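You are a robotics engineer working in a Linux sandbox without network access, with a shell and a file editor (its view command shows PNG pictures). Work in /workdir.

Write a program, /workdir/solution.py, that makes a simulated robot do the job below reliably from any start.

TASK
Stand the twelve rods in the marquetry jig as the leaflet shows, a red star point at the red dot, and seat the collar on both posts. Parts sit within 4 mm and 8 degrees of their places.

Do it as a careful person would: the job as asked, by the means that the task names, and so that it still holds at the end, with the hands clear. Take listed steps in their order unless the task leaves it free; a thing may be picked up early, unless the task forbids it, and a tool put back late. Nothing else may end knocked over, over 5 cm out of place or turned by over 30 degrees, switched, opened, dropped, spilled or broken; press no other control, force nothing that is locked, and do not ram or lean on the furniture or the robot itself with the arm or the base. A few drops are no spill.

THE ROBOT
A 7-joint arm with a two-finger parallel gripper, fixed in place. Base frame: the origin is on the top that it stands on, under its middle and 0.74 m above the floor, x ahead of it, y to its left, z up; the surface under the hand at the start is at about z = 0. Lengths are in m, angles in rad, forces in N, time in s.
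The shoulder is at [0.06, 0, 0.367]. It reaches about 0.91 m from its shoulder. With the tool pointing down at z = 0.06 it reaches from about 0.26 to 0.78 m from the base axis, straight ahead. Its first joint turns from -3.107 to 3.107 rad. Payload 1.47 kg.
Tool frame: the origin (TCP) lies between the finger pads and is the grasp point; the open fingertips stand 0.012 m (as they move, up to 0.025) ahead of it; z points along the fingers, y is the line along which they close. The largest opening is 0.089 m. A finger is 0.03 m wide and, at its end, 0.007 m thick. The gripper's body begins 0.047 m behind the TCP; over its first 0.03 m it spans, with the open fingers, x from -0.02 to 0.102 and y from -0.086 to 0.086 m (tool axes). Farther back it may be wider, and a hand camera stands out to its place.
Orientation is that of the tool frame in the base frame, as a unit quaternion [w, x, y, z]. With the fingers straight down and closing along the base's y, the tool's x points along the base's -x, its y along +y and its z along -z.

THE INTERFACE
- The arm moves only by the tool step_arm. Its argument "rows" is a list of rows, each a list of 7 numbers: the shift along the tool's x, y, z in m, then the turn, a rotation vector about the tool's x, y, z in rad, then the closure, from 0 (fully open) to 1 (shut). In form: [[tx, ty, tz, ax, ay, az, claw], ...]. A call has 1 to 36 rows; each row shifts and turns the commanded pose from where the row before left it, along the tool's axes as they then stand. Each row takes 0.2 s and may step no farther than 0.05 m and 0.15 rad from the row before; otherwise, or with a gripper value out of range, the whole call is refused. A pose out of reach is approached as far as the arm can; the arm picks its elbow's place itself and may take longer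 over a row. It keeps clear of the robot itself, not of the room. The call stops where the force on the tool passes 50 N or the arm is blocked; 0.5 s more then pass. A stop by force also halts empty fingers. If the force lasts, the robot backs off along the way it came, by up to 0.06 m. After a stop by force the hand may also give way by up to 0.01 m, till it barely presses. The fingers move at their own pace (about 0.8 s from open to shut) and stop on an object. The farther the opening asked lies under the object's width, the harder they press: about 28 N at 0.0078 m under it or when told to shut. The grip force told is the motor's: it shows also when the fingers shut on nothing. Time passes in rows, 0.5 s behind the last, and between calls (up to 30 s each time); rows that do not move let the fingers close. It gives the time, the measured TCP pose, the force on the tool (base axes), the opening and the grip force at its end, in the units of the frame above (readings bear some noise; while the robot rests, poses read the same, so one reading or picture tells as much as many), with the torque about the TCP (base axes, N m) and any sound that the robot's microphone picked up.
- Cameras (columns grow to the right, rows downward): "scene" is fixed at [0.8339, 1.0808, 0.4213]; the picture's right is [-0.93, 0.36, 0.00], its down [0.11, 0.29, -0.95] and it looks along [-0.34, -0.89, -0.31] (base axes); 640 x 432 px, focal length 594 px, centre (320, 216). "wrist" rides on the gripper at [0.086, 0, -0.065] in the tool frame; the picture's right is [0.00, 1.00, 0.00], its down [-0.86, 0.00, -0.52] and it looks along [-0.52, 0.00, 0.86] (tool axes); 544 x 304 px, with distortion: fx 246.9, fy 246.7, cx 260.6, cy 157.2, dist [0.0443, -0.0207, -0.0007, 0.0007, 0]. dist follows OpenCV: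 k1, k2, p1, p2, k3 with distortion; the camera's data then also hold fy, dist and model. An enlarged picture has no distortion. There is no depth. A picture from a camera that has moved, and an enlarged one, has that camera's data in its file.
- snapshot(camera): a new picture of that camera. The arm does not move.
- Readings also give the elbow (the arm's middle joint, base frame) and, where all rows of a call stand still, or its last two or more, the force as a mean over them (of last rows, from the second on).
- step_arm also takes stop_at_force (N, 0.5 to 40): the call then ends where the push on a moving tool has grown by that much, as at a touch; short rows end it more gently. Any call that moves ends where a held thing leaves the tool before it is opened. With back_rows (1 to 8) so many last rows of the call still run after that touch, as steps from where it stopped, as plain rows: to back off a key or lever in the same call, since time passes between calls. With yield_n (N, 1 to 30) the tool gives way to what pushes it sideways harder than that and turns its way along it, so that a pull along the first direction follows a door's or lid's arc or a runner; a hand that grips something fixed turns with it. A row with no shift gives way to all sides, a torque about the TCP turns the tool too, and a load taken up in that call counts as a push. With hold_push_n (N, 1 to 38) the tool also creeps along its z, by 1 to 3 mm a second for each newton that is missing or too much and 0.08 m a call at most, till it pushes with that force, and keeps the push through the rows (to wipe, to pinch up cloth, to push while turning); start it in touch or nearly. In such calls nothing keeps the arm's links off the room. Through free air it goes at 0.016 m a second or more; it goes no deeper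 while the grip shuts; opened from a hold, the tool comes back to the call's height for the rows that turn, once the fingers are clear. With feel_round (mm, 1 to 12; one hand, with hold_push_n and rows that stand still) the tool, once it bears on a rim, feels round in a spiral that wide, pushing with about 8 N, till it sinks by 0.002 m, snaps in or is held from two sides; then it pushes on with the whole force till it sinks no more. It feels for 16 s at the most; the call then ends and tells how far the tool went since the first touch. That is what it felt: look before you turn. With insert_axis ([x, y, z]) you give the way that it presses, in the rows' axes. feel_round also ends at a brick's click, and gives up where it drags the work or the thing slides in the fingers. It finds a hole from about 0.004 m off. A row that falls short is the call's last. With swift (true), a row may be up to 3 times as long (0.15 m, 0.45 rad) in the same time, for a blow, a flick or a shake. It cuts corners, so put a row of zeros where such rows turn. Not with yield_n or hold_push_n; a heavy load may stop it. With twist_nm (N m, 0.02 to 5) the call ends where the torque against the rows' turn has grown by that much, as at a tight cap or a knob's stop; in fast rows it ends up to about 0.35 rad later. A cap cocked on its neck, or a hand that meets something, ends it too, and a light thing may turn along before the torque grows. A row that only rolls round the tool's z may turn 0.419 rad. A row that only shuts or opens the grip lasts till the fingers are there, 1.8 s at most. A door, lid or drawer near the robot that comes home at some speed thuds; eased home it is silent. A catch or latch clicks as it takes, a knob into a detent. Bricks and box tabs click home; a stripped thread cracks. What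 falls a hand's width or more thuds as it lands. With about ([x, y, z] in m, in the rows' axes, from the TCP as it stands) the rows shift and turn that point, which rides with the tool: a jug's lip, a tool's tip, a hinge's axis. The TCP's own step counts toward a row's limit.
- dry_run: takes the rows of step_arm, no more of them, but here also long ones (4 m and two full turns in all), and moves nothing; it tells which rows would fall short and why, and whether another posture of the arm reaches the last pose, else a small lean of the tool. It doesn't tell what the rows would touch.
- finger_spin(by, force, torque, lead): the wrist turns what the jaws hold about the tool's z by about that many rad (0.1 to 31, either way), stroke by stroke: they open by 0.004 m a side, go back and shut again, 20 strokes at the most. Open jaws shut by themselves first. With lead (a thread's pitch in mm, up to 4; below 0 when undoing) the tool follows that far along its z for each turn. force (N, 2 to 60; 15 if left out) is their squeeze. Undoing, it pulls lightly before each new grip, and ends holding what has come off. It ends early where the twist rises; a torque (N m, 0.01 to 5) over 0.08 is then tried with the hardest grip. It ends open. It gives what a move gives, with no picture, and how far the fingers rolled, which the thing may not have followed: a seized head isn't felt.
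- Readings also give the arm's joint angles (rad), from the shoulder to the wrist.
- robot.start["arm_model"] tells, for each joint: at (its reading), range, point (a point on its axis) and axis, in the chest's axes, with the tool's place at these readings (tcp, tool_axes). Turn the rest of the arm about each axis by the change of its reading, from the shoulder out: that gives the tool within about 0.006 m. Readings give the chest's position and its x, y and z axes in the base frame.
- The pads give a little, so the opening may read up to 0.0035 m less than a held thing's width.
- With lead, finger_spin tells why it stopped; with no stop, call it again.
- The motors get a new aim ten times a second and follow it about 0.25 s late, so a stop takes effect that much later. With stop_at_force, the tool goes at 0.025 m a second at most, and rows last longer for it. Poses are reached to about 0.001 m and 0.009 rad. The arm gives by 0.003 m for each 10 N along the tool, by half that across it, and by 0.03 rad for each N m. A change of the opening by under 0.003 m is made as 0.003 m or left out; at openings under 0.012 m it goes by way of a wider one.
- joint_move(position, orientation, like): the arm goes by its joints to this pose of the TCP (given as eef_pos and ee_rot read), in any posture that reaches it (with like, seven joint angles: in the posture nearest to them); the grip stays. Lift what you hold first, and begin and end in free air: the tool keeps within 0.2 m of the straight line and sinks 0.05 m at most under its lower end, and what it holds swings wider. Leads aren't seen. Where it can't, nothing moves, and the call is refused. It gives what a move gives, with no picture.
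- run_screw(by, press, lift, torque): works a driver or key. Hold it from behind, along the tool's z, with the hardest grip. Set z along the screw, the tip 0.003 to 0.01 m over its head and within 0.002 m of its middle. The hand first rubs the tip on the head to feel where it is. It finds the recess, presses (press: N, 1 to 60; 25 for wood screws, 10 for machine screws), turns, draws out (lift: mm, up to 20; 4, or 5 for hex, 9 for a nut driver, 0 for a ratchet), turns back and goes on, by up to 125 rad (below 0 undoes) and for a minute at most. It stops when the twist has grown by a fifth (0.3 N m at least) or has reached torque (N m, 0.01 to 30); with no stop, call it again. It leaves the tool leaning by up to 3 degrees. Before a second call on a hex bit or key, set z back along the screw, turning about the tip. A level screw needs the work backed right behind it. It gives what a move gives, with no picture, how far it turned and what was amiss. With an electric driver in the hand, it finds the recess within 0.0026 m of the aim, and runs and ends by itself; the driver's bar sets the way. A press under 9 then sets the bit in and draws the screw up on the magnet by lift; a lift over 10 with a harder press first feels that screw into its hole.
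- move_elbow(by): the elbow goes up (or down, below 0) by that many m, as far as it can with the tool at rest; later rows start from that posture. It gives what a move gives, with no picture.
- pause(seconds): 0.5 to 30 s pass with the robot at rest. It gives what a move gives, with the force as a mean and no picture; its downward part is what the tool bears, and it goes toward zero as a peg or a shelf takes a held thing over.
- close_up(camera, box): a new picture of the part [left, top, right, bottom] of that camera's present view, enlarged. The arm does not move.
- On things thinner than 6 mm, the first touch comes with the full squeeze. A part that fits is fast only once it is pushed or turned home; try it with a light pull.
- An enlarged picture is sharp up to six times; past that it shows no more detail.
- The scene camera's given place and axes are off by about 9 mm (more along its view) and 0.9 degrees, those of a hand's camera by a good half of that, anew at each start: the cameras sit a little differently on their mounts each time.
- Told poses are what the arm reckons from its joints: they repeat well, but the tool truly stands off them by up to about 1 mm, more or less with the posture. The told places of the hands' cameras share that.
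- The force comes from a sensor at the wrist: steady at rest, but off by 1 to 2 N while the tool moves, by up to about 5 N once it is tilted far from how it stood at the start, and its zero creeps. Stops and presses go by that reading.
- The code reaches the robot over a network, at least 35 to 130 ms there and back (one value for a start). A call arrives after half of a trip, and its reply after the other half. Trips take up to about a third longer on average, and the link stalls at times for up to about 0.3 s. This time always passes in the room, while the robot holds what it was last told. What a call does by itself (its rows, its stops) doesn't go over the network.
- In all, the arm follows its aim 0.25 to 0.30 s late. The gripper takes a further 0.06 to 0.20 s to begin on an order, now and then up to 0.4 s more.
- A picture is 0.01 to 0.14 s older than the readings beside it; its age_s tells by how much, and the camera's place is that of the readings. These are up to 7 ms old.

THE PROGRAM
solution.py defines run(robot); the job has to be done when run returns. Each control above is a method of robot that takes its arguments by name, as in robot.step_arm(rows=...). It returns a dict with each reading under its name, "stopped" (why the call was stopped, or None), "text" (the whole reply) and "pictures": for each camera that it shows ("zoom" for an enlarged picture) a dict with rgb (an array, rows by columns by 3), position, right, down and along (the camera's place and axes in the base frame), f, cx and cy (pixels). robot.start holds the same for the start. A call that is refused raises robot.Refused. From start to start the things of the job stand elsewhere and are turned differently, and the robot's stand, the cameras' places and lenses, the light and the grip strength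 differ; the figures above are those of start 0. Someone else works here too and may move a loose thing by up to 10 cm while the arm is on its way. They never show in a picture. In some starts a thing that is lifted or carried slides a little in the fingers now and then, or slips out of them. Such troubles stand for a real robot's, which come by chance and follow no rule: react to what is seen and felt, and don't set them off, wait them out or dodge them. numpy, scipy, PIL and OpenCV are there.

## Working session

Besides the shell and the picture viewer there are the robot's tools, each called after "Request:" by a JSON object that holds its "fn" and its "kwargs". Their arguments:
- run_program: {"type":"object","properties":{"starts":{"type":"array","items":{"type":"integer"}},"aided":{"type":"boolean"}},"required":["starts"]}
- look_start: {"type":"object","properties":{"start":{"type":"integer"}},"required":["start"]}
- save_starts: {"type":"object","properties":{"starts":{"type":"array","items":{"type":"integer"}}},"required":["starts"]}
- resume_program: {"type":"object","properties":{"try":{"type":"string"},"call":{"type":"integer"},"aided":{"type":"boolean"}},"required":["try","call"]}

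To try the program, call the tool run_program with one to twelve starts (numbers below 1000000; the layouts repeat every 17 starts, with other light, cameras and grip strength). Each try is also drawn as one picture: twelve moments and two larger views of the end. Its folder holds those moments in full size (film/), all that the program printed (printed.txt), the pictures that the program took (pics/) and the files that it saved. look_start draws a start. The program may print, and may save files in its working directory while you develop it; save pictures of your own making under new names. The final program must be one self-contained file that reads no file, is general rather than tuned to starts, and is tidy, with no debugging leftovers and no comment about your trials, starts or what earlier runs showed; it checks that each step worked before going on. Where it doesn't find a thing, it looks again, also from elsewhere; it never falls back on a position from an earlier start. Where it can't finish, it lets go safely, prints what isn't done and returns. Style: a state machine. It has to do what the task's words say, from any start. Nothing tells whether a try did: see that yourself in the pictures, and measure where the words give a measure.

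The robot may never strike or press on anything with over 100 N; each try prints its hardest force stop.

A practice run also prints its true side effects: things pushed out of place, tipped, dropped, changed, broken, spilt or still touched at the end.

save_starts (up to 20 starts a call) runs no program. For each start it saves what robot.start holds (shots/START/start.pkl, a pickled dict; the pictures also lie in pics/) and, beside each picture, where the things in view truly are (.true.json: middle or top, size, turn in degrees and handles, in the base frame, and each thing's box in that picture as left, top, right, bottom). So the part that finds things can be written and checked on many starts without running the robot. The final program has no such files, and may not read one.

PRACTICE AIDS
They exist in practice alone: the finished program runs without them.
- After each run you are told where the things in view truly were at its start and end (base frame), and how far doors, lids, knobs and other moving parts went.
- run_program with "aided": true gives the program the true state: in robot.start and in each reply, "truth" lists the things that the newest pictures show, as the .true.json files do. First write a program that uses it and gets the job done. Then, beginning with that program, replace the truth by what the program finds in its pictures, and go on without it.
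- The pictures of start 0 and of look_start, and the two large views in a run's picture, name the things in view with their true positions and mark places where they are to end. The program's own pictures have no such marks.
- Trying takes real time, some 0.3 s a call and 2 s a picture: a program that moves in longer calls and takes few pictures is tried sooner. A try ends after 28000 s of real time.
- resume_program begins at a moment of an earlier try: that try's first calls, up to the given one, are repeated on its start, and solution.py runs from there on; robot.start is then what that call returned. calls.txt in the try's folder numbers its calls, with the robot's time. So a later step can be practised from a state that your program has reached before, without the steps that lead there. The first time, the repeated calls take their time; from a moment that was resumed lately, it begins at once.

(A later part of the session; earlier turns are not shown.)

```bash
cd /workdir; cat src/40_views.py src/50_finders.py src/55_rods.py
```

```text
# ---------------------------------------------------------------- pictures

GREEN, GREY, BLACK, BROWN, RED, YELLOW, UNSEEN = range(7)
COLOUR_NAMES = {BROWN: "brown", RED: "red", YELLOW: "yellow"}

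# Log red/green, log blue/green and weighted log brightness, each less that of the mat.
SWATCHES = [
    (GREEN, (0.00, 0.00, 0.00)), (GREEN, (-0.05, -0.02, -0.12)),
    (GREY, (0.18, 0.16, 0.05)), (GREY, (0.16, 0.16, -0.05)),
    (BLACK, (0.10, 0.21, -0.16)), (BLACK, (0.03, 0.12, -0.28)),
    (BROWN, (0.40, 0.04, -0.04)), (BROWN, (0.34, -0.08, -0.19)), (BROWN, (0.42, -0.18, -0.22)),
    (RED, (0.85, 0.00, -0.03)), (RED, (0.85, -0.17, -0.19)),
    (YELLOW, (0.30, -0.40, 0.08)), (YELLOW, (0.30, -0.68, -0.05))]
BRIGHTNESS_WEIGHT = 0.15


class Camera:
    """The hand camera, with what is known of its mount and of the light."""

    def __init__(self, arm):
        self.arm = arm
        self.mount = np.eye(4)
        self.mat = None

    def told_pose(self, picture):
        axes = np.array([picture["right"], picture["down"], picture["along"]]).T
        return frame(picture["position"], Rotation.from_matrix(axes).as_rotvec())

    @cached_property
    def on_tool(self):
        start = self.arm.robot.start
        return inverse(tool_pose(start)) @ self.told_pose(start["pictures"]["wrist"])

    def look(self, points=None):
        """A picture of the whole view, or enlarged to the part that holds the points."""
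        lens = self.arm.robot.start["pictures"]["wrist"]
        size = np.array(lens["rgb"].shape[1::-1])
        middle, share = size / 2, 1.0
        if points is not None:
            local = carry(inverse(self.arm.pose @ self.on_tool @ self.mount), points)
            pixels = lens["f"] * local[:, :2] / np.maximum(local[:, 2:], 0.02) + (lens["cx"], lens["cy"])
            low, high = np.clip([pixels.min(0) - 8, pixels.max(0) + 8], 0, size)
            share = np.clip(np.max((high - low) / size), 0.2, 1)
            middle = np.clip((low + high) / 2, share * size / 2, size - share * size / 2)
        box = np.r_[middle - share * size / 2, middle + share * size / 2].round().astype(int)
        picture = self.arm.robot.close_up(camera="wrist", box=box.tolist())["pictures"]["zoom"]
        return View(self, picture, self.arm.pose, self.arm.gap)

    def learn_light(self, views):
        """Take the colour of the mat from the table under the hand."""
        spots = np.c_[np.mgrid[-0.2:0.2:40j, -0.2:0.2:40j].reshape(2, -1).T + views[0].tool[:2, 3], np.zeros(1600)]
        tints = np.vstack([view.sample(view.tints, spots, np.nan) for view in views])
        self.mat = np.nanmedian(tints[tints[:, 0] < np.nanpercentile(tints[:, 0], 50)], axis=0)
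        self.mat = np.median(tints[np.linalg.norm(tints - self.mat, axis=1) < 0.15], axis=0)


class View:
    """One picture of the hand camera."""

    def __init__(self, camera, picture, tool, gap):
        self.camera, self.tool, self.fingers = camera, tool, fingers(gap)
        self.rgb = picture["rgb"].astype(np.float32)
        self.told = camera.told_pose(picture)
        self.focal = picture["f"]
        self.centre = np.array([picture["cx"], picture["cy"]]) - 0.5
        self.size = np.array(self.rgb.shape[1::-1])

    @property
    def pose(self):
        return self.told @ self.camera.mount

    def project(self, points, pose=None):
        local = carry(inverse(self.pose if pose is None else pose), points)
        return self.focal * local[..., :2] / np.maximum(local[..., 2:], 1 * MM) + self.centre

    def holds(self, pixels, border=0):
        return np.all((pixels >= border) & (pixels <= self.size - 1 - border), axis=-1)

    def sample(self, image, points, outside):
        pixels = self.project(points)
        seen = self.holds(pixels)
        values = np.full(points.shape[:-1] + image.shape[2:], outside, image.dtype)
        columns, rows = pixels[seen].round().astype(int).T
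        values[seen] = image[rows, columns]
        return values

    def cover(self, shape, pose, grow=0.0):
        """The pixels that a body covers, widened by a length at the body's distance."""
        mask = np.zeros(self.rgb.shape[:2], np.uint8)
        for block in shape.blocks:
            points = carry(pose, block)
            depth = carry(inverse(self.pose), points)[:, 2]
            if depth.max() > 0.02:
                outline = cv2.convexHull(np.clip(self.project(points), -2e4, 2e4).round().astype(np.int32))
                cv2.fillConvexPoly(mask, outline, 1)
                cv2.polylines(mask, [outline], True, 1, 1 + int(2 * grow * self.focal / np.abs(depth).mean()))
        return mask > 0

    @cached_property
    def tints(self):
        red, green, blue = cv2.GaussianBlur(np.log(self.rgb + 4), (0, 0), 0.8).transpose(2, 0, 1)
        return np.dstack([red - green, blue - green, BRIGHTNESS_WEIGHT * green])

    @cached_property
    def labels(self):
        distances = [np.square(self.tints - self.camera.mat - swatch).sum(2) for _, swatch in SWATCHES]
        labels = np.array([label for label, _ in SWATCHES], np.uint8)[np.argmin(distances, axis=0)]
        labels[self.cover(self.fingers, self.tool, 2 * MM)] = UNSEEN
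        return labels

    def rate(self, worths, rest=0.0):
        """A picture that gives each label its worth."""
        return np.array([worths.get(label, rest) for label in range(UNSEEN)] + [np.nan], np.float32)[self.labels]

    @cached_property
    def smooth(self):
        return cv2.GaussianBlur(np.sqrt(self.rgb), (0, 0), 0.7)


# ---------------------------------------------------------------- finding things

def table_grid(middle, reach, cell, z=0.0):
    steps = np.arange(-round(reach / cell), round(reach / cell) + 1) * cell
    x, y = np.meshgrid(middle[0] + steps, middle[1] + steps)
    return np.dstack([x, y, np.full(x.shape, z)])


def disc(radius):
    return cv2.getStructuringElement(cv2.MORPH_ELLIPSE, (2 * int(radius) + 1,) * 2)


def evidence(views, images, points):
    """The mean of what the pictures hold at the points; 0 where none of them sees a point."""
    values = np.array([view.sample(image, points, np.nan) for view, image in zip(views, images)])
    return (np.nansum(values, 0) / np.maximum(np.isfinite(values).sum(0), 1)).astype(np.float32)


def patch(outline, z, hole=None):
    """Points that fill a convex outline, less a hole in it (all given in mm)."""
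    spots = table_grid((0, 0), np.abs(outline).max(), 2.0)[..., :2].reshape(-1, 2)

    def within(polygon):
        sides = ConvexHull(polygon).equations
        return np.all(spots @ sides[:, :2].T + sides[:, 2] <= 0, axis=1)

    return level(spots[within(outline) & (True if hole is None else ~within(hole))], z)


def search_table(views, marks, middle, reach, cell, yaws):
    """The level pose at which the marks (points, cue, weight) best meet the pictures, and its score."""
    half = int(max(np.linalg.norm(points[:, :2], axis=1).max() for points, _, _ in marks) / cell) + 2
    grid = table_grid(middle, reach + half * cell, cell)
    plans = [evidence(views, [cue(view) for view in views], grid + (0, 0, points[0, 2])) for points, cue, _ in marks]
    best_pose, best_score = None, -np.inf
    for yaw in yaws:
        score = 0
        for plan, (points, _, weight) in zip(plans, marks):
            kernel = np.zeros((2 * half + 1, 2 * half + 1), np.float32)
            columns, rows = (carry(flat(0, 0, yaw), points)[:, :2] / cell).round().astype(int).T + half
            np.add.at(kernel, (rows, columns), weight / len(points))
            score = score + cv2.matchTemplate(plan, kernel, cv2.TM_CCORR)
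        row, column = np.unravel_index(score.argmax(), score.shape)
        if score[row, column] > best_score:
            best_pose, best_score = flat(*grid[row + half, column + half, :2], yaw), score[row, column]
    return best_pose, best_score


def is_mat(view):
    return view.rate({GREEN: 1}, rest=-1)


def is_grey(view):
    return view.rate({GREY: 1, GREEN: -1})


def is_dark(view):
    """How far each pixel is darker than what lies around it."""
    light = view.tints[..., 2] / BRIGHTNESS_WEIGHT
    width = 2 * int(0.02 * view.focal / view.pose[2, 3]) + 1
    around = cv2.morphologyEx(light, cv2.MORPH_CLOSE, np.ones((width, width), np.uint8))
    return np.minimum((around - light) / 0.7, 1) * view.rate({GREEN: 1, BLACK: 1, GREY: 1})


def leaflet_marks():
    marks = [(patch(oblong(-210, 210, -136, -99), 0), is_mat, 0.25)]
    for z in (15, 55, 95):
        y = -96 + z * 148 / 265
        marks.append((patch(oblong(-210, 210, y - 6, y + 6), z), is_grey, 0.2))
    beside = [patch(oblong(x, x + 50, -94, -62), 30) for x in (-262, 212)]
    return marks + [(np.vstack(beside), is_mat, 0.15)]


JIG_MARKS = [(patch(PLATE, 12), is_grey, 0.5), (patch(PLATE + 20 * np.sign(PLATE), 8, PLATE), is_mat, 0.5)]
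COLLAR_MARKS = [
    (np.vstack([patch(hexagon(57.9), 8, hexagon(49))] + [patch(tab, 8) for tab in TABS]), is_dark, 0.8),
    (patch(hexagon(75), 8, hexagon(65)), is_dark, -0.4),
    (patch(hexagon(42), 0), is_mat, 0.2)]
LEAFLET_MARKS = leaflet_marks()


def find_mat(views, jig):
    """The four sides of the mat, which lies square to the jig: each an outward normal and an offset."""
    grid = table_grid(jig[:2, 3], 0.9, 0.01)
    green = np.uint8(evidence(views, [is_mat(view) for view in views], grid) > 0)
    _, regions, sizes, _ = cv2.connectedComponentsWithStats(cv2.morphologyEx(green, cv2.MORPH_OPEN, np.ones((5, 5))))
    points = grid[regions == 1 + sizes[1:, cv2.CC_STAT_AREA].argmax()][:, :2]
    normals = np.array([heading(yaw_of(jig) + quarter * np.pi / 2)[:2] for quarter in range(4)])
    return np.c_[normals, -np.percentile(points @ normals.T, 99.7, axis=0)]


def inside(sides, points):
    """How far the points lie inside a convex outline."""
    return -np.max(points[..., :2] @ sides[:, :2].T + sides[:, 2], axis=-1)


# ---------------------------------------------------------------- measuring by edges

EDGE_CONTRAST = 0.12


def match_edges(view, image, shape, seen_as, reach, screens):
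    """For the shape's visible edge points: which they are, the nearest edges in the image, and their normals."""
    points, ahead = shape.edges
    pose = view.pose @ seen_as
    pixels = view.project(carry(pose, points))
    visible = view.holds(pixels, 4) & ~shape.hides(points, inverse(seen_as)[:3, 3], -0.3 * MM)
    for screen, place, margin in [(view.fingers, view.tool, 1.5 * MM)] + [(s.shape, s.pose, 0) for s in screens]:
        local = inverse(place)
        visible &= ~screen.hides(carry(local @ pose, points), (local @ view.pose)[:3, 3], margin)
    chosen = np.flatnonzero(visible)
    along = view.project(carry(pose, ahead[chosen])) - pixels[chosen]
    along /= np.linalg.norm(along, axis=1, keepdims=True) + 1e-12
    across = along[:, ::-1] * (1, -1)
    reach = max(reach * view.focal / seen_as[2, 3], 1.5)
    steps = np.arange(-np.ceil(reach) - 1, np.ceil(reach) + 1.1, 0.5)
    spots = (pixels[chosen, None, None] + steps[:, None, None] * across[:, None, None]
             + np.arange(-2, 3)[:, None] * along[:, None, None])
    profile = np.stack([map_coordinates(layer, [spots[..., 1], spots[..., 0]], order=1, mode="nearest").mean(2)
                        for layer in np.atleast_3d(image).transpose(2, 0, 1)], -1)
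    slope = np.linalg.norm(profile[:, 2:] - profile[:, :-2], axis=2)
    before, here, after, steps = slope[:, :-2], slope[:, 1:-1], slope[:, 2:], steps[2:-2]
    peaks = here * (here >= before) * (here >= after) * (here > EDGE_CONTRAST)
    best = np.arange(len(chosen)), np.argmax(np.sqrt(peaks) * np.exp(-0.5 * (steps / reach) ** 2), axis=1)
    offset = steps[best[1]] + 0.25 * (before - after)[best] / np.minimum((before - 2 * here + after)[best], -1e-6)
    return chosen, pixels[chosen] + np.where(peaks[best] > 0, offset, np.nan)[:, None] * across, across


def fit_edges(views, images, shape, place, numbers, reaches, screens=()):
    """Fit numbers, each about normally distributed, so that the shape's edges meet those in the images.

    place(numbers) gives the shape's pose in each camera's frame. Returns the numbers and the
    share of the visible edge points that an edge in the image bears out.
    """
    def misses(values):
        parts = []
        for view, seen_as, (chosen, found, across) in zip(views, place(values), matches):
            local = carry(seen_as, shape.edges[0][chosen])
            pixels = view.focal * local[:, :2] / local[:, 2:] + view.centre
            parts.append(((pixels - found) * across).sum(1) * seen_as[2, 3] / view.focal)
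        return np.concatenate(parts)

    units = np.eye(len(numbers))
    for reach in np.array(reaches) * MM:
        matches = [match_edges(view, image, shape, seen_as, reach, screens)
                   for view, image, seen_as in zip(views, images, place(numbers))]
        for _ in range(5):
            miss = misses(numbers)
            found = np.isfinite(miss)
            slope = np.array([misses(numbers + 1e-3 * unit) - miss for unit in units]).T[found] / 1e-3
            weighted = slope.T * 0.25 / (max(reach / 4, 0.2 * MM) ** 2 + miss[found] ** 2)
            numbers = numbers - np.linalg.solve(weighted @ slope + units, weighted @ miss[found] + numbers)
    miss = np.nan_to_num(misses(numbers), nan=1)
    return numbers, np.sum(np.abs(miss) < 0.5 * MM) / max(len(miss), 20)


def measure(views, shape, pose, spread, reaches, screens=(), axes=np.eye(4)):
    """Refine a pose by its edges; spread tells how far it may shift and turn along the given axes."""
    def moved(numbers):
        return axes @ nudged(inverse(axes) @ pose, numbers * spread)

    cameras = inverse(np.array([view.pose for view in views]))
    numbers, support = fit_edges(views, [view.smooth for view in views], shape,
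                                 lambda values: cameras @ moved(values), np.zeros(6), reaches, screens)
    return moved(numbers), support


def calibrate(views, jig):
    """Find the jig's pose and the camera's mount from pictures taken all round; tell the support too."""
    def unpack(numbers):
        wobble = numbers[9:].reshape(-1, 6) * np.repeat([0.3 * MM, 0.7e-3], 3)
        return (jig @ flat(*numbers[:3] * (0.02, 0.02, 0.1)), frame(0.01 * numbers[3:6], 0.015 * numbers[6:9]),
                frame(wobble[:, :3], wobble[:, 3:]))

    def place(numbers):
        pose, mount, wobble = unpack(numbers)
        return inverse(cameras @ mount @ wobble) @ pose

    def plate(view):
        grey = cv2.morphologyEx(np.float32(view.labels == GREY), cv2.MORPH_CLOSE, disc(15))
        return cv2.GaussianBlur(grey, (0, 0), 1.0)

    cameras = np.array([view.told for view in views])
    numbers, _ = fit_edges(views, [plate(view) for view in views], Shape(JIG.blocks, loop(PLATE, 11)), place,
                           np.zeros(9 + 6 * len(views)), (35, 20, 10, 5))
    numbers, support = fit_edges(views, [view.smooth for view in views], JIG, place, numbers, (3, 2, 1.2, 0.8))
    return *unpack(numbers)[:2], support


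def face_the_dot(views, jig):
    """The jig's pose, turned so that its y axis points at the red dots."""
    poses = jig @ COLLAR_TURNS
    redness = [evidence(views, [view.tints[..., 0] for view in views], carry(pose, DOTS * MM)).mean() for pose in poses]
    if np.ptp(redness) < 0.2:
        raise Trouble("the red dot is not to be seen")
    return poses[np.argmax(redness)]


# ---------------------------------------------------------------- finding rods

@dataclass(eq=False)
class Part:
    shape: Shape
    colour: int
    pose: np.ndarray


ROD_CORNERS = prism(np.array([[23.3, 0], [0, 13.6], [-23.3, 0], [0, -13.6]]), -24.4, 24.4)
ROD_RIBS = np.array([(a, b) for k in range(4) for a, b in ((k, (k + 1) % 4), (4 + k, 4 + (k + 1) % 4), (k, 4 + k))])
UPRIGHT = frame((0, 0, ROD_LENGTH / 2))
LYING = frame((0, 0, ROD_WIDTH / 2), (0, np.pi / 2, 0)) @ flat(0, 0, 120 * DEG)
LYING_TURNS = ROD_TURNS
LEVEL = np.array([1, 1, 0, 0, 0, 1])
FAIR_MERIT = 0.35


class Outline:
    """Sums of a picture's values over a rod's outline, as areas at the rod's distance."""

    def __init__(self, view, values):
        self.view = view
        self.running = np.pad(np.cumsum(np.nan_to_num(values), axis=1), ((0, 0), (1, 0)))

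    def sums(self, poses, size=1.0, bands=14):
        pixels = self.view.project(carry(poses, ROD_CORNERS * size))
        start, end = pixels[:, None, ROD_RIBS[:, 0]], pixels[:, None, ROD_RIBS[:, 1]]
        top, height = pixels[..., 1].min(1), np.ptp(pixels[..., 1], axis=1)
        rows = top[:, None] + height[:, None] * (np.arange(bands) + 0.5) / bands
        share = (rows[..., None] - start[..., 1]) / (end[..., 1] - start[..., 1] + 1e-9)
        columns, crossed = start[..., 0] + share * (end[..., 0] - start[..., 0]), np.abs(share - 0.5) <= 0.5
        ends = [np.where(crossed, columns, 1e6).min(2), np.where(crossed, columns, -1e6).max(2)]
        left, right = (map_coordinates(self.running, [rows, np.clip(edge + 0.5, 0, self.view.size[0])], order=1)
                       for edge in ends)
        depth = carry(inverse(self.view.pose), poses[:, :3, 3])[:, 2]
        return (right - left).mean(1) * height * (depth / self.view.focal) ** 2


def climb(score, poses, spread, rounds=14):
    """Improve each of the poses by random steps that get ever smaller; give the best one and its score."""
    random = np.random.default_rng(0)
    for done in np.linspace(0, 1, rounds):
        steps = random.standard_normal((len(poses), max(20, 120 // len(poses)), 6)) * spread * 0.04 ** done
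        steps[:, 0] = 0
        trials = nudged(poses[:, None], steps)
        scores = score(trials.reshape(-1, 4, 4)).reshape(len(poses), -1)
        order = np.argsort(-scores.max(1))[:len(poses) if done < 0.25 else max(1, int(0.75 * len(poses)))]
        poses = trials[order, scores.argmax(1)[order]]
    return poses[0], scores.max()


def rod_values(view, colour, others):
    """What each pixel says for a rod of that colour being there, the other things being accounted for."""
    values = view.rate({colour: 1, GREEN: -1}, rest=-0.25)
    for part in others:
        values[view.cover(part.shape, part.pose, 1 * MM + part.shape.margin / 2) & (view.labels != GREEN)] = np.nan
    return values


def outline_score(views, values):
    outlines = [Outline(view, image) for view, image in zip(views, values)]
    return lambda poses: sum(outline.sums(poses) for outline in outlines)


def rod_merit(views, values, pose):
    """About 1 where a rod stands out in the pictures at that pose, and 0 or less where it does not."""
    merits, green, area = [], 0, 1e-9
    for view, image in zip(views, values):
        own, whole = Outline(view, image > 0), Outline(view, np.isfinite(image))
        (filled,), (seen,) = own.sums(pose[None]), whole.sums(pose[None])
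        around = (own.sums(pose[None], 1.5)[0] - filled) / max(whole.sums(pose[None], 1.5)[0] - seen, 1e-9)
        merits.append(filled / max(seen, 8e-4) - around)
        green, area = green + Outline(view, image == -1).sums(pose[None])[0], area + seen
    return max(merits) - 2 * green / area


def share_seen(views, values, pose):
    """The largest share of a rod's outline that any of the pictures shows."""
    shares = [0]
    for view, image in zip(views, values):
        if view.holds(view.project(carry(pose, ROD_CORNERS))).all():
            seen, whole = (Outline(view, mask).sums(pose[None])[0] for mask in (np.isfinite(image), np.ones_like(image)))
            shares.append(seen / whole)
    return max(shares)


def find_rods(views, colour, spots, others):
    """The rods of one colour that stand or lie at the spots (a grid, NaN where ruled out), the best seen first."""
    found, open_spots = [], np.isfinite(spots[..., 2])
    spots = np.nan_to_num(spots)
    values = [rod_values(view, colour, others) for view in views]
    for _ in range(24):
        plan = sum(evidence(views, values, spots + (0, 0, z)) for z in (6 * MM, 18 * MM)) / 2
        plan = cv2.blur(plan, (3, 3)) * open_spots
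        if plan.max() < 0.35:
            break
        seed = spots.reshape(-1, 3)[plan.argmax()]
        open_spots = open_spots & (np.linalg.norm(spots - seed, axis=-1) > 15 * MM)
        near = [k for k, view in enumerate(views) if view.holds(view.project(seed[None]), -40)[0]] or [0]
        near_views, near_values = [views[k] for k in near], [values[k] for k in near]
        score = outline_score(near_views, near_values)
        fits = [climb(score, np.array([flat(*seed[:2], yaw * DEG) @ stance for yaw in range(0, turn, 30)]),
                      LEVEL * (12 * MM, 12 * MM, 0, 0, 0, 20 * DEG)) for stance, turn in ((UPRIGHT, 180), (LYING, 360))]
        pose = fits[int(fits[1][1] > 1.04 * fits[0][1])][0]
        merit = rod_merit(near_views, near_values, pose)
        if merit > FAIR_MERIT and share_seen(near_views, near_values, pose) > 0.6:
            found.append((merit, Part(ROD, colour, pose)))
            values = [rod_values(view, colour, others + [rod for _, rod in found]) for view in views]
    return [rod for _, rod in sorted(found, key=lambda entry: -entry[0])]
```

```bash
cd /workdir; cat src/60_planner.py src/65_grips.py src/70_bench.py
```

```text
# ---------------------------------------------------------------- planning

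ENTRY = 0.10
CARRY = 0.085
SWEEP = np.array([0.7, 0.7, 0.5, 0.5, 0.3, 0.3, 0.12])


def way_out(pose, height):
    """The pose drawn up by a height, along a line that lies in the plane of the pads."""
    across = pose[..., :3, 1]
    up = np.array([0, 0, 1.0]) - across * across[..., 2:]
    return frame(up / np.maximum(up[..., 2:], 0.5) * np.asarray(height)[..., None]) @ pose


def box_distance(points, box):
    return np.sqrt(sum(np.maximum(np.maximum(box[2 * k] - points[..., k], points[..., k] - box[2 * k + 1]), 0) ** 2
                       for k in range(3)))


class Surroundings:
    """What the hand and the arm have to keep clear of: points, each with a margin."""

    def __init__(self, kinematics, parts):
        self.kinematics = kinematics
        self.points = np.vstack([carry(part.pose, part.shape.skin) for part in parts])
        self.margins = np.concatenate([np.full(len(part.shape.skin), part.shape.margin) for part in parts])
        self.tall = self.points[:, 2] > 0.09

    def hand_room(self, pose, boxes):
        """The hand's least distance from any thing, up to 5 cm."""
        local = (self.points - pose[:3, 3]) @ pose[:3, :3]
        local[:, 1] = np.abs(local[:, 1])
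        near = np.all((local > boxes[:, 0::2].min(0) - 0.06) & (local < boxes[:, 1::2].max(0) + 0.06), axis=1)
        local, margins = local[near], self.margins[near]
        return min(np.min(box_distance(local, box) - margins, initial=0.05) for box in boxes)

    def arm_room(self, posture):
        """The least distance of the forearm and the wrist from any thing."""
        tool, joints, _ = self.kinematics.forward(posture)
        elbow, wrist, flange = joints[0, 3], joints[0, 5], carry(tool[0], np.array([[0, 0, -0.16]]))[0]
        middles = np.vstack([np.linspace(elbow, wrist, 6), np.linspace(wrist, joints[0, 6], 3),
                             np.linspace(joints[0, 6], flange, 3)])
        radii = np.r_[np.linspace(0.09, 0.065, 6), [0.06] * 3, [0.05] * 3]
        return min(np.min(cdist(middles, self.points[self.tall]) - radii[:, None] - self.margins[self.tall]),
                   np.min(middles[:, 2] - radii))

    def room(self, posture, boxes):
        pose = self.kinematics.forward(posture)[0][0]
        return min(self.hand_room(pose, boxes), floor_room(pose, boxes), self.arm_room(posture))

    def efforts(self, poses, gap, least):
        """How awkward it is to work at each tool pose: infinite where the hand cannot get in with that least room."""
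        boxes, efforts = boxes_of(gap), np.full(len(poses), np.inf)
        postures, workable = self.kinematics.solve(poses)
        entries, enterable = self.kinematics.solve(way_out(poses, ENTRY), postures)
        for k in np.flatnonzero(workable & enterable & (floor_room(poses, boxes) > 1 * MM)):
            room = min(self.hand_room(poses[k], boxes), floor_room(poses[k], boxes[2:]))
            if room > least and min(self.arm_room(postures[k]), self.arm_room(entries[k])) > 5 * MM:
                room = min(room, *(self.hand_room(way_out(poses[k], up), boxes) for up in (0.015, 0.035, 0.06, ENTRY)))
                if room > least:
                    efforts[k] = lean_effort(poses[k]) + 2 * max(0, 1 - (room - least) / 0.012) ** 2
        return efforts


def lean_effort(poses):
    return np.where(poses[..., 2, 2] < -0.2, 2 * (1 + poses[..., 2, 2]), np.inf)


def floor_room(poses, boxes):
    """The height of the hand's lowest corner."""
    up = poses[..., 2, None, :3]
    lowest = (np.minimum(up[..., 0] * boxes[:, 0], up[..., 0] * boxes[:, 1]) - np.abs(up[..., 1]) * boxes[:, 3]
              + np.minimum(up[..., 2] * boxes[:, 4], up[..., 2] * boxes[:, 5]))
    return poses[..., 2, 3] + lowest.min(-1)


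def boxes_of(gap, load=None):
    """The hand's boxes in m, with one more around the points of a load."""
    boxes = hand_boxes(gap) * MM
    if load is None:
        return boxes
    low, high = load.min(0), load.max(0)
    return np.vstack([boxes, [low[0], high[0], 0, max(high[1], -low[1]), low[2], high[2]]])


class Pilot:
    """Takes the hand from place to place on checked ways."""

    def __init__(self, arm):
        self.arm, self.kinematics = arm, arm.kinematics

    def high_posture(self, azimuth, roll, height):
        spot = self.kinematics.shoulder * (1, 1, 0) + 0.42 * heading(azimuth) + (0, 0, height)
        posture = self.kinematics.solve(hand_down(spot, azimuth))[0][0]
        return np.r_[posture[:6], roll]

    def hops(self, start, goal, longest):
        """Postures from start to goal, so spaced that the tool goes no farther than that between two of them."""
        places = self.kinematics.forward(np.linspace(start, goal, 20))[0][:, :3, 3]
        return np.linspace(start, goal, 2 + int(np.linalg.norm(np.diff(places, axis=0), axis=1).sum() / longest))

    def routes(self, start, goal, longest):
        """Ways as lists of postures: the low ones first."""
        line = self.hops(start, goal, longest)
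        poses = self.kinematics.forward(line)[0]
        poses[:, 2, 3] = np.linspace(poses[0, 2, 3], poses[-1, 2, 3], len(line))
        for rise in (0, 0.04, 0.1):
            postures, reached = self.kinematics.solve(raised(poses, rise), line)
            if reached[1:-1].all():
                yield [start, *postures[1:-1], goal] if rise == 0 else [start, *postures[reached], goal]
        for height in (0.22, 0.30, 0.42):
            first, middle, last = (self.high_posture(q[0], q[6], height) for q in (start, (start + goal) / 2, goal))
            for turns in ([middle], [first], [last], [first, last]):
                yield [start] + [q for a, b in zip([start] + turns, turns + [goal]) for q in self.hops(a, b, longest)[1:]]

    def free_routes(self, goal, surroundings, load):
        boxes, start = boxes_of(self.arm.gap, load), self.arm.posture
        wanted = 0.7 * min(0.02, surroundings.room(start, boxes), surroundings.room(goal, boxes))
        for route in self.routes(start, goal, 0.3 if load is None else 0.16):
            way = np.vstack([np.linspace(a, b, 2 + int(np.max(np.abs(b - a) * SWEEP) / 0.02))[1:]
                             for a, b in zip(route, route[1:])])
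            if all(surroundings.room(posture, boxes) >= wanted for posture in way[:-1]):
                yield route[1:]

    def travel(self, pose, surroundings, load=None):
        (goal,), (reachable,) = self.kinematics.solve(pose)
        if not reachable:
            raise Trouble("a pose is out of reach")
        for refusals in range(5):
            route = next(islice(self.free_routes(goal, surroundings, load), refusals, None), None)
            if route is None:
                break
            if all(map(self.arm.swing, [*self.kinematics.forward(np.array(route))[0][:-1], pose], route)):
                return
        raise Trouble("there is no free way for the arm")


# ---------------------------------------------------------------- grips

GRIP_DEPTH = 12 * MM
RELEASE_PLAY = 5 * MM


@dataclass
class Grip:
    """Ways to hold a part across one width: tool poses in the part's frame, each with a cost."""
    width: float
    opening: float
    grasps: np.ndarray
    costs: np.ndarray


def grasp(across, along, tip, width):
    """The tool pose that closes along `across` and points along `along`, its fingertips at `tip`."""
    pose = frame(tip - tip_ahead(width) * along)
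    pose[:3, :3] = np.column_stack([np.cross(across, along), across, along])
    return pose


def make_grip(width, play, rated_grasps):
    grasps, costs = zip(*rated_grasps)
    return Grip(width, width + play, np.array(grasps), np.array(costs))


def top_grip(play):
    """Two faces near either end of a rod, the fingers along it."""
    up = np.array([0, 0, 1.0])
    return make_grip(ROD_WIDTH, play, [
        (turn @ grasp(across, -up, (ROD_LENGTH / 2 - GRIP_DEPTH) * up + shift * np.cross(across, up), ROD_WIDTH),
         abs(shift) * 30) for turn in ROD_TURNS for across in (heading(60 * DEG), heading(120 * DEG))
        for shift in (-3 * MM, 0, 3 * MM)])


def side_grip(width, play, angles, cost):
    """Two opposite faces or edges of a rod, the fingers at any slant to it."""
    axis, rated = np.array([0, 0, 1.0]), []
    core = np.mgrid[-6:6:7j, -24:24:25j].reshape(2, -1).T * MM
    for angle, slant, height, bite in product(angles, range(0, 360, 15), (-12, 0, 12), (-13, -9, -5, 0, 8)):
        across = heading(angle * DEG)
        sideways = np.cross(across, axis)
        along = np.sin(slant * DEG) * sideways - np.cos(slant * DEG) * axis
        pose = grasp(across, along, height * MM * axis + bite * MM * along, width)
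        x, _, z = carry(inverse(pose), core @ [sideways, axis]).T
        under_pad = np.mean((np.abs(x) < 15 * MM) & (z < tip_ahead(width)) & (z > 0))
        if under_pad > 0.06 and z.min() > -25 * MM:
            rated.append((pose, cost + max(0, 1 - under_pad / 0.4)))
    return make_grip(width, play, rated)


def end_grip():
    """The two end faces of a rod."""
    return make_grip(ROD_LENGTH, 14 * MM, [
        (grasp(np.array([0, 0, side]), heading(angle * DEG), bite * MM * heading(angle * DEG), ROD_LENGTH), -bite / 30)
        for side, angle, bite in product((-1.0, 1.0), range(0, 360, 15), (-2, 3, 8))])


def tab_grip():
    """The sides of either of the collar's tabs."""
    rated = []
    for turn, side, slant in product(COLLAR_TURNS, (-1.0, 1.0), np.array([-30, -15, 0, 15, 30]) * DEG):
        along = np.array([np.sin(slant), 0, -np.cos(slant)])
        tip = np.array([TAB_PLACE, 0, 2 * MM + 15 * MM * abs(np.sin(slant))])
        rated.append((turn @ grasp(np.array([0, side, 0]), along, tip, TAB_WIDTH), abs(slant) + 0.3 * (side < 0)))
    return make_grip(TAB_WIDTH, 14 * MM, rated)


TOP_GRIPS = [top_grip(16 * MM), top_grip(8 * MM)]
SIDE_GRIPS = [side_grip(ROD_WIDTH, 16 * MM, (60, 120, 240, 300), 0), side_grip(45.8 * MM, 16 * MM, (0, 180), 0.7),
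              side_grip(27.3 * MM, 14 * MM, (90, 270), 1.2), side_grip(ROD_WIDTH, 7 * MM, (60, 120, 240, 300), 0.8)]
END_GRIP, TAB_GRIP = end_grip(), tab_grip()


@dataclass
class Move:
    """A part taken with a grasp and brought to a goal: a slot of the jig, or (no slot) a place on the mat.

    Where the fingers have no room beside the goal, the part is let go `lift` above it.
    """
    part: Part
    grip: Grip
    slot: int
    grasp: np.ndarray
    goal: np.ndarray
    lift: float
    effort: float

    @property
    def pick(self):
        return self.part.pose @ self.grasp

    @property
    def release(self):
        return raised(self.goal @ self.grasp, self.lift)


def best_delivery(surroundings, part, grip, slot, grasps, costs, goals):
    """The least awkward move with any of the grasps to any of the goals, or None."""
    gap, options = grip.width + RELEASE_PLAY, []
    for (chosen, cost), goal in product(zip(grasps, costs), goals):
        if np.isfinite(lean_effort(goal @ chosen)):
            options.append(Move(part, grip, slot, chosen, goal, 0.0, cost))
            lift = ROD_TOPS + 1.5 * MM - floor_room(goal @ chosen, boxes_of(gap))
            if slot is not None and part.shape is ROD and 0 < lift < 0.022:
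                options.append(Move(part, grip, slot, chosen, goal, lift, cost + 2.5))
    if options:
        efforts = surroundings.efforts(np.array([move.release for move in options]), gap,
                                       4 * MM if slot is None else 0.7 * MM)
        for move, effort in zip(options, efforts):
            move.effort += effort
    return easiest(options)


def easiest(moves):
    return min((move for move in moves if move and np.isfinite(move.effort)), key=lambda move: move.effort, default=None)


def best_move(surroundings, part, grip, slot, goals):
    """The least awkward way to take a part with that grip and bring it to one of the goals, or None."""
    picks = part.pose @ grip.grasps
    at_goal = lean_effort(goals[:, None] @ grip.grasps).min(0)
    guesses = grip.costs + lean_effort(picks) + at_goal
    guesses[floor_room(picks, boxes_of(grip.opening)) < 1 * MM] = np.inf
    order = np.argsort(guesses)[:np.isfinite(guesses).sum()]
    for first in range(0, len(order), 48):
        batch = order[first:first + 48]
        costs = grip.costs[batch] + surroundings.efforts(picks[batch], grip.opening, 2 * MM)
        kept = np.argsort(costs + at_goal[batch])[:min(np.isfinite(costs).sum(), 4 if slot is None else 12)]
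        move = best_delivery(surroundings, part, grip, slot, grip.grasps[batch[kept]], costs[kept], goals)
        if move:
            return move
    return None


# ---------------------------------------------------------------- the bench

LATTICE = 28 * MM


def rod_slot(colour, degrees):
    """Brown rods lie across the hexagon's corners; red and yellow ones are the star's points."""
    radius, turn = (1.5 * LATTICE, 90) if colour == BROWN else (LATTICE * np.sqrt(3) / 2, 0)
    return colour, flat(*radius * heading(degrees * DEG)[:2], (degrees + turn) * DEG, JIG_FLOOR + ROD_LENGTH / 2)


# The leaflet's steps in their order. The jig's x runs through the posts and its y toward the red dot.
SLOTS = ([rod_slot(BROWN, degrees) for degrees in (300, 240, 180, 0, 60, 120)]
         + [rod_slot(RED, degrees) for degrees in (90, 210, 330)]
         + [rod_slot(YELLOW, degrees) for degrees in (30, 150, 270)]
         + [(BLACK, frame((0, 0, COLLAR_SEAT)))])


class Bench:
    """What is known of the table and the things on it."""

    def __init__(self, kinematics, mat, jig, leaflet):
        self.kinematics, self.mat = kinematics, mat
        self.jig, self.leaflet = Part(JIG, GREY, jig), Part(LEAFLET, GREY, leaflet)
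        self.stand = Part(STAND, BLACK, np.eye(4))
        self.loose, self.seated = [], {}
        self.spots = None

    def things(self, without=None):
        parts = [self.jig, self.leaflet, self.stand, *self.loose, *self.seated.values()]
        return [part for part in parts if part is not without]

    def screens(self, without=None):
        return [part for part in self.things(without) if part is not self.jig]

    def surroundings(self, without=None):
        return Surroundings(self.kinematics, self.things(without))

    def slot_pose(self, slot):
        return self.jig.pose @ SLOTS[slot][1]

    def next_slot(self):
        return next((slot for slot in range(len(SLOTS)) if slot not in self.seated), None)

    def missing(self, colour):
        known = sum(part.colour == colour for part in [*self.loose, *self.seated.values()])
        return sum(wanted == colour for wanted, _ in SLOTS) - known

    def map_spots(self, views):
        """Mark where rods may be: on the mat, and away from anything too big to be a rod."""
        cell = 4 * MM
        self.spots = table_grid(self.jig.pose[:2, 3], 0.64, cell)
        wooden = [view.rate({BROWN: 1, RED: 1, YELLOW: 1, GREEN: -1}) for view in views]
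        wooden = np.uint8(evidence(views, wooden, self.spots + (0, 0, 0.015)) > 0.3)
        wooden = cv2.morphologyEx(wooden * (inside(self.mat, self.spots) > 0), cv2.MORPH_OPEN, disc(0.03 / cell))
        self.spots[(cv2.dilate(wooden, disc(0.06 / cell)) > 0) | (inside(self.mat, self.spots) < 0.015)] = np.nan

    def free_places(self, part, count):
        """Roomy, easily reached places on the mat, those near the part first."""
        spots = self.spots[::5, ::5].reshape(-1, 3)
        spots = spots[inside(self.mat, spots) > 0.08]
        room = cKDTree(self.surroundings(part).points[:, :2]).query(spots[:, :2])[0]
        costs = (np.linalg.norm(spots - part.pose[:3, 3], axis=1) + 8 * np.maximum(0, 0.1 - room)
                 + 10 * np.maximum(0, np.abs(self.kinematics.radius(spots) - 0.47) - 0.1))
        places = []
        for spot in spots[np.argsort(costs)]:
            if all(np.linalg.norm(spot - place) > 0.08 for place in places):
                places.append(spot)
            if len(places) == count:
                break
        return places

    def anchor(self, view, held=()):
        """Set a picture's pose right by the jig in it; give the correction that told poses need there."""
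        spread = np.array([1.5 * MM, 1.5 * MM, 0.4 * MM, 0.002, 0.002, 0.006])
        seen, support = measure([view], JIG, self.jig.pose, spread, (3, 2, 1, 0.7), [*self.screens(), *held])
        correction = self.jig.pose @ inverse(seen) if support > 0.5 else np.eye(4)
        view.told, view.tool = correction @ view.told, correction @ view.tool
        return correction

    def review(self, views):
        """Bring the loose parts up to date with new pictures."""
        for part in [part for part in self.loose if part.shape is ROD]:
            values = [rod_values(view, part.colour, self.screens(part)) for view in views]
            if share_seen(views, values, part.pose) > 0.7:
                part.pose, _ = climb(outline_score(views, values), part.pose[None],
                                     LEVEL * (3 * MM, 3 * MM, 0, 0, 0, 10 * DEG), rounds=8)
                if rod_merit(views, values, part.pose) < FAIR_MERIT:
                    self.loose.remove(part)
        for colour in (YELLOW, RED, BROWN):
            if self.missing(colour) > 0:
                self.loose += find_rods(views, colour, self.spots, self.screens())[:self.missing(colour)]

    def find_collar(self, views, middle, reach):
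        self.loose = [part for part in self.loose if part.shape is not COLLAR]
        pose, score = search_table(views, COLLAR_MARKS, middle, reach, 4 * MM, np.arange(0, 180, 5) * DEG)
        if score > 0.5:
            pose, _ = search_table(views, COLLAR_MARKS, pose[:2, 3], 0.008, 1 * MM, yaw_of(pose) + np.arange(-5, 6) * DEG)
            self.loose.append(Part(COLLAR, BLACK, pose))
```

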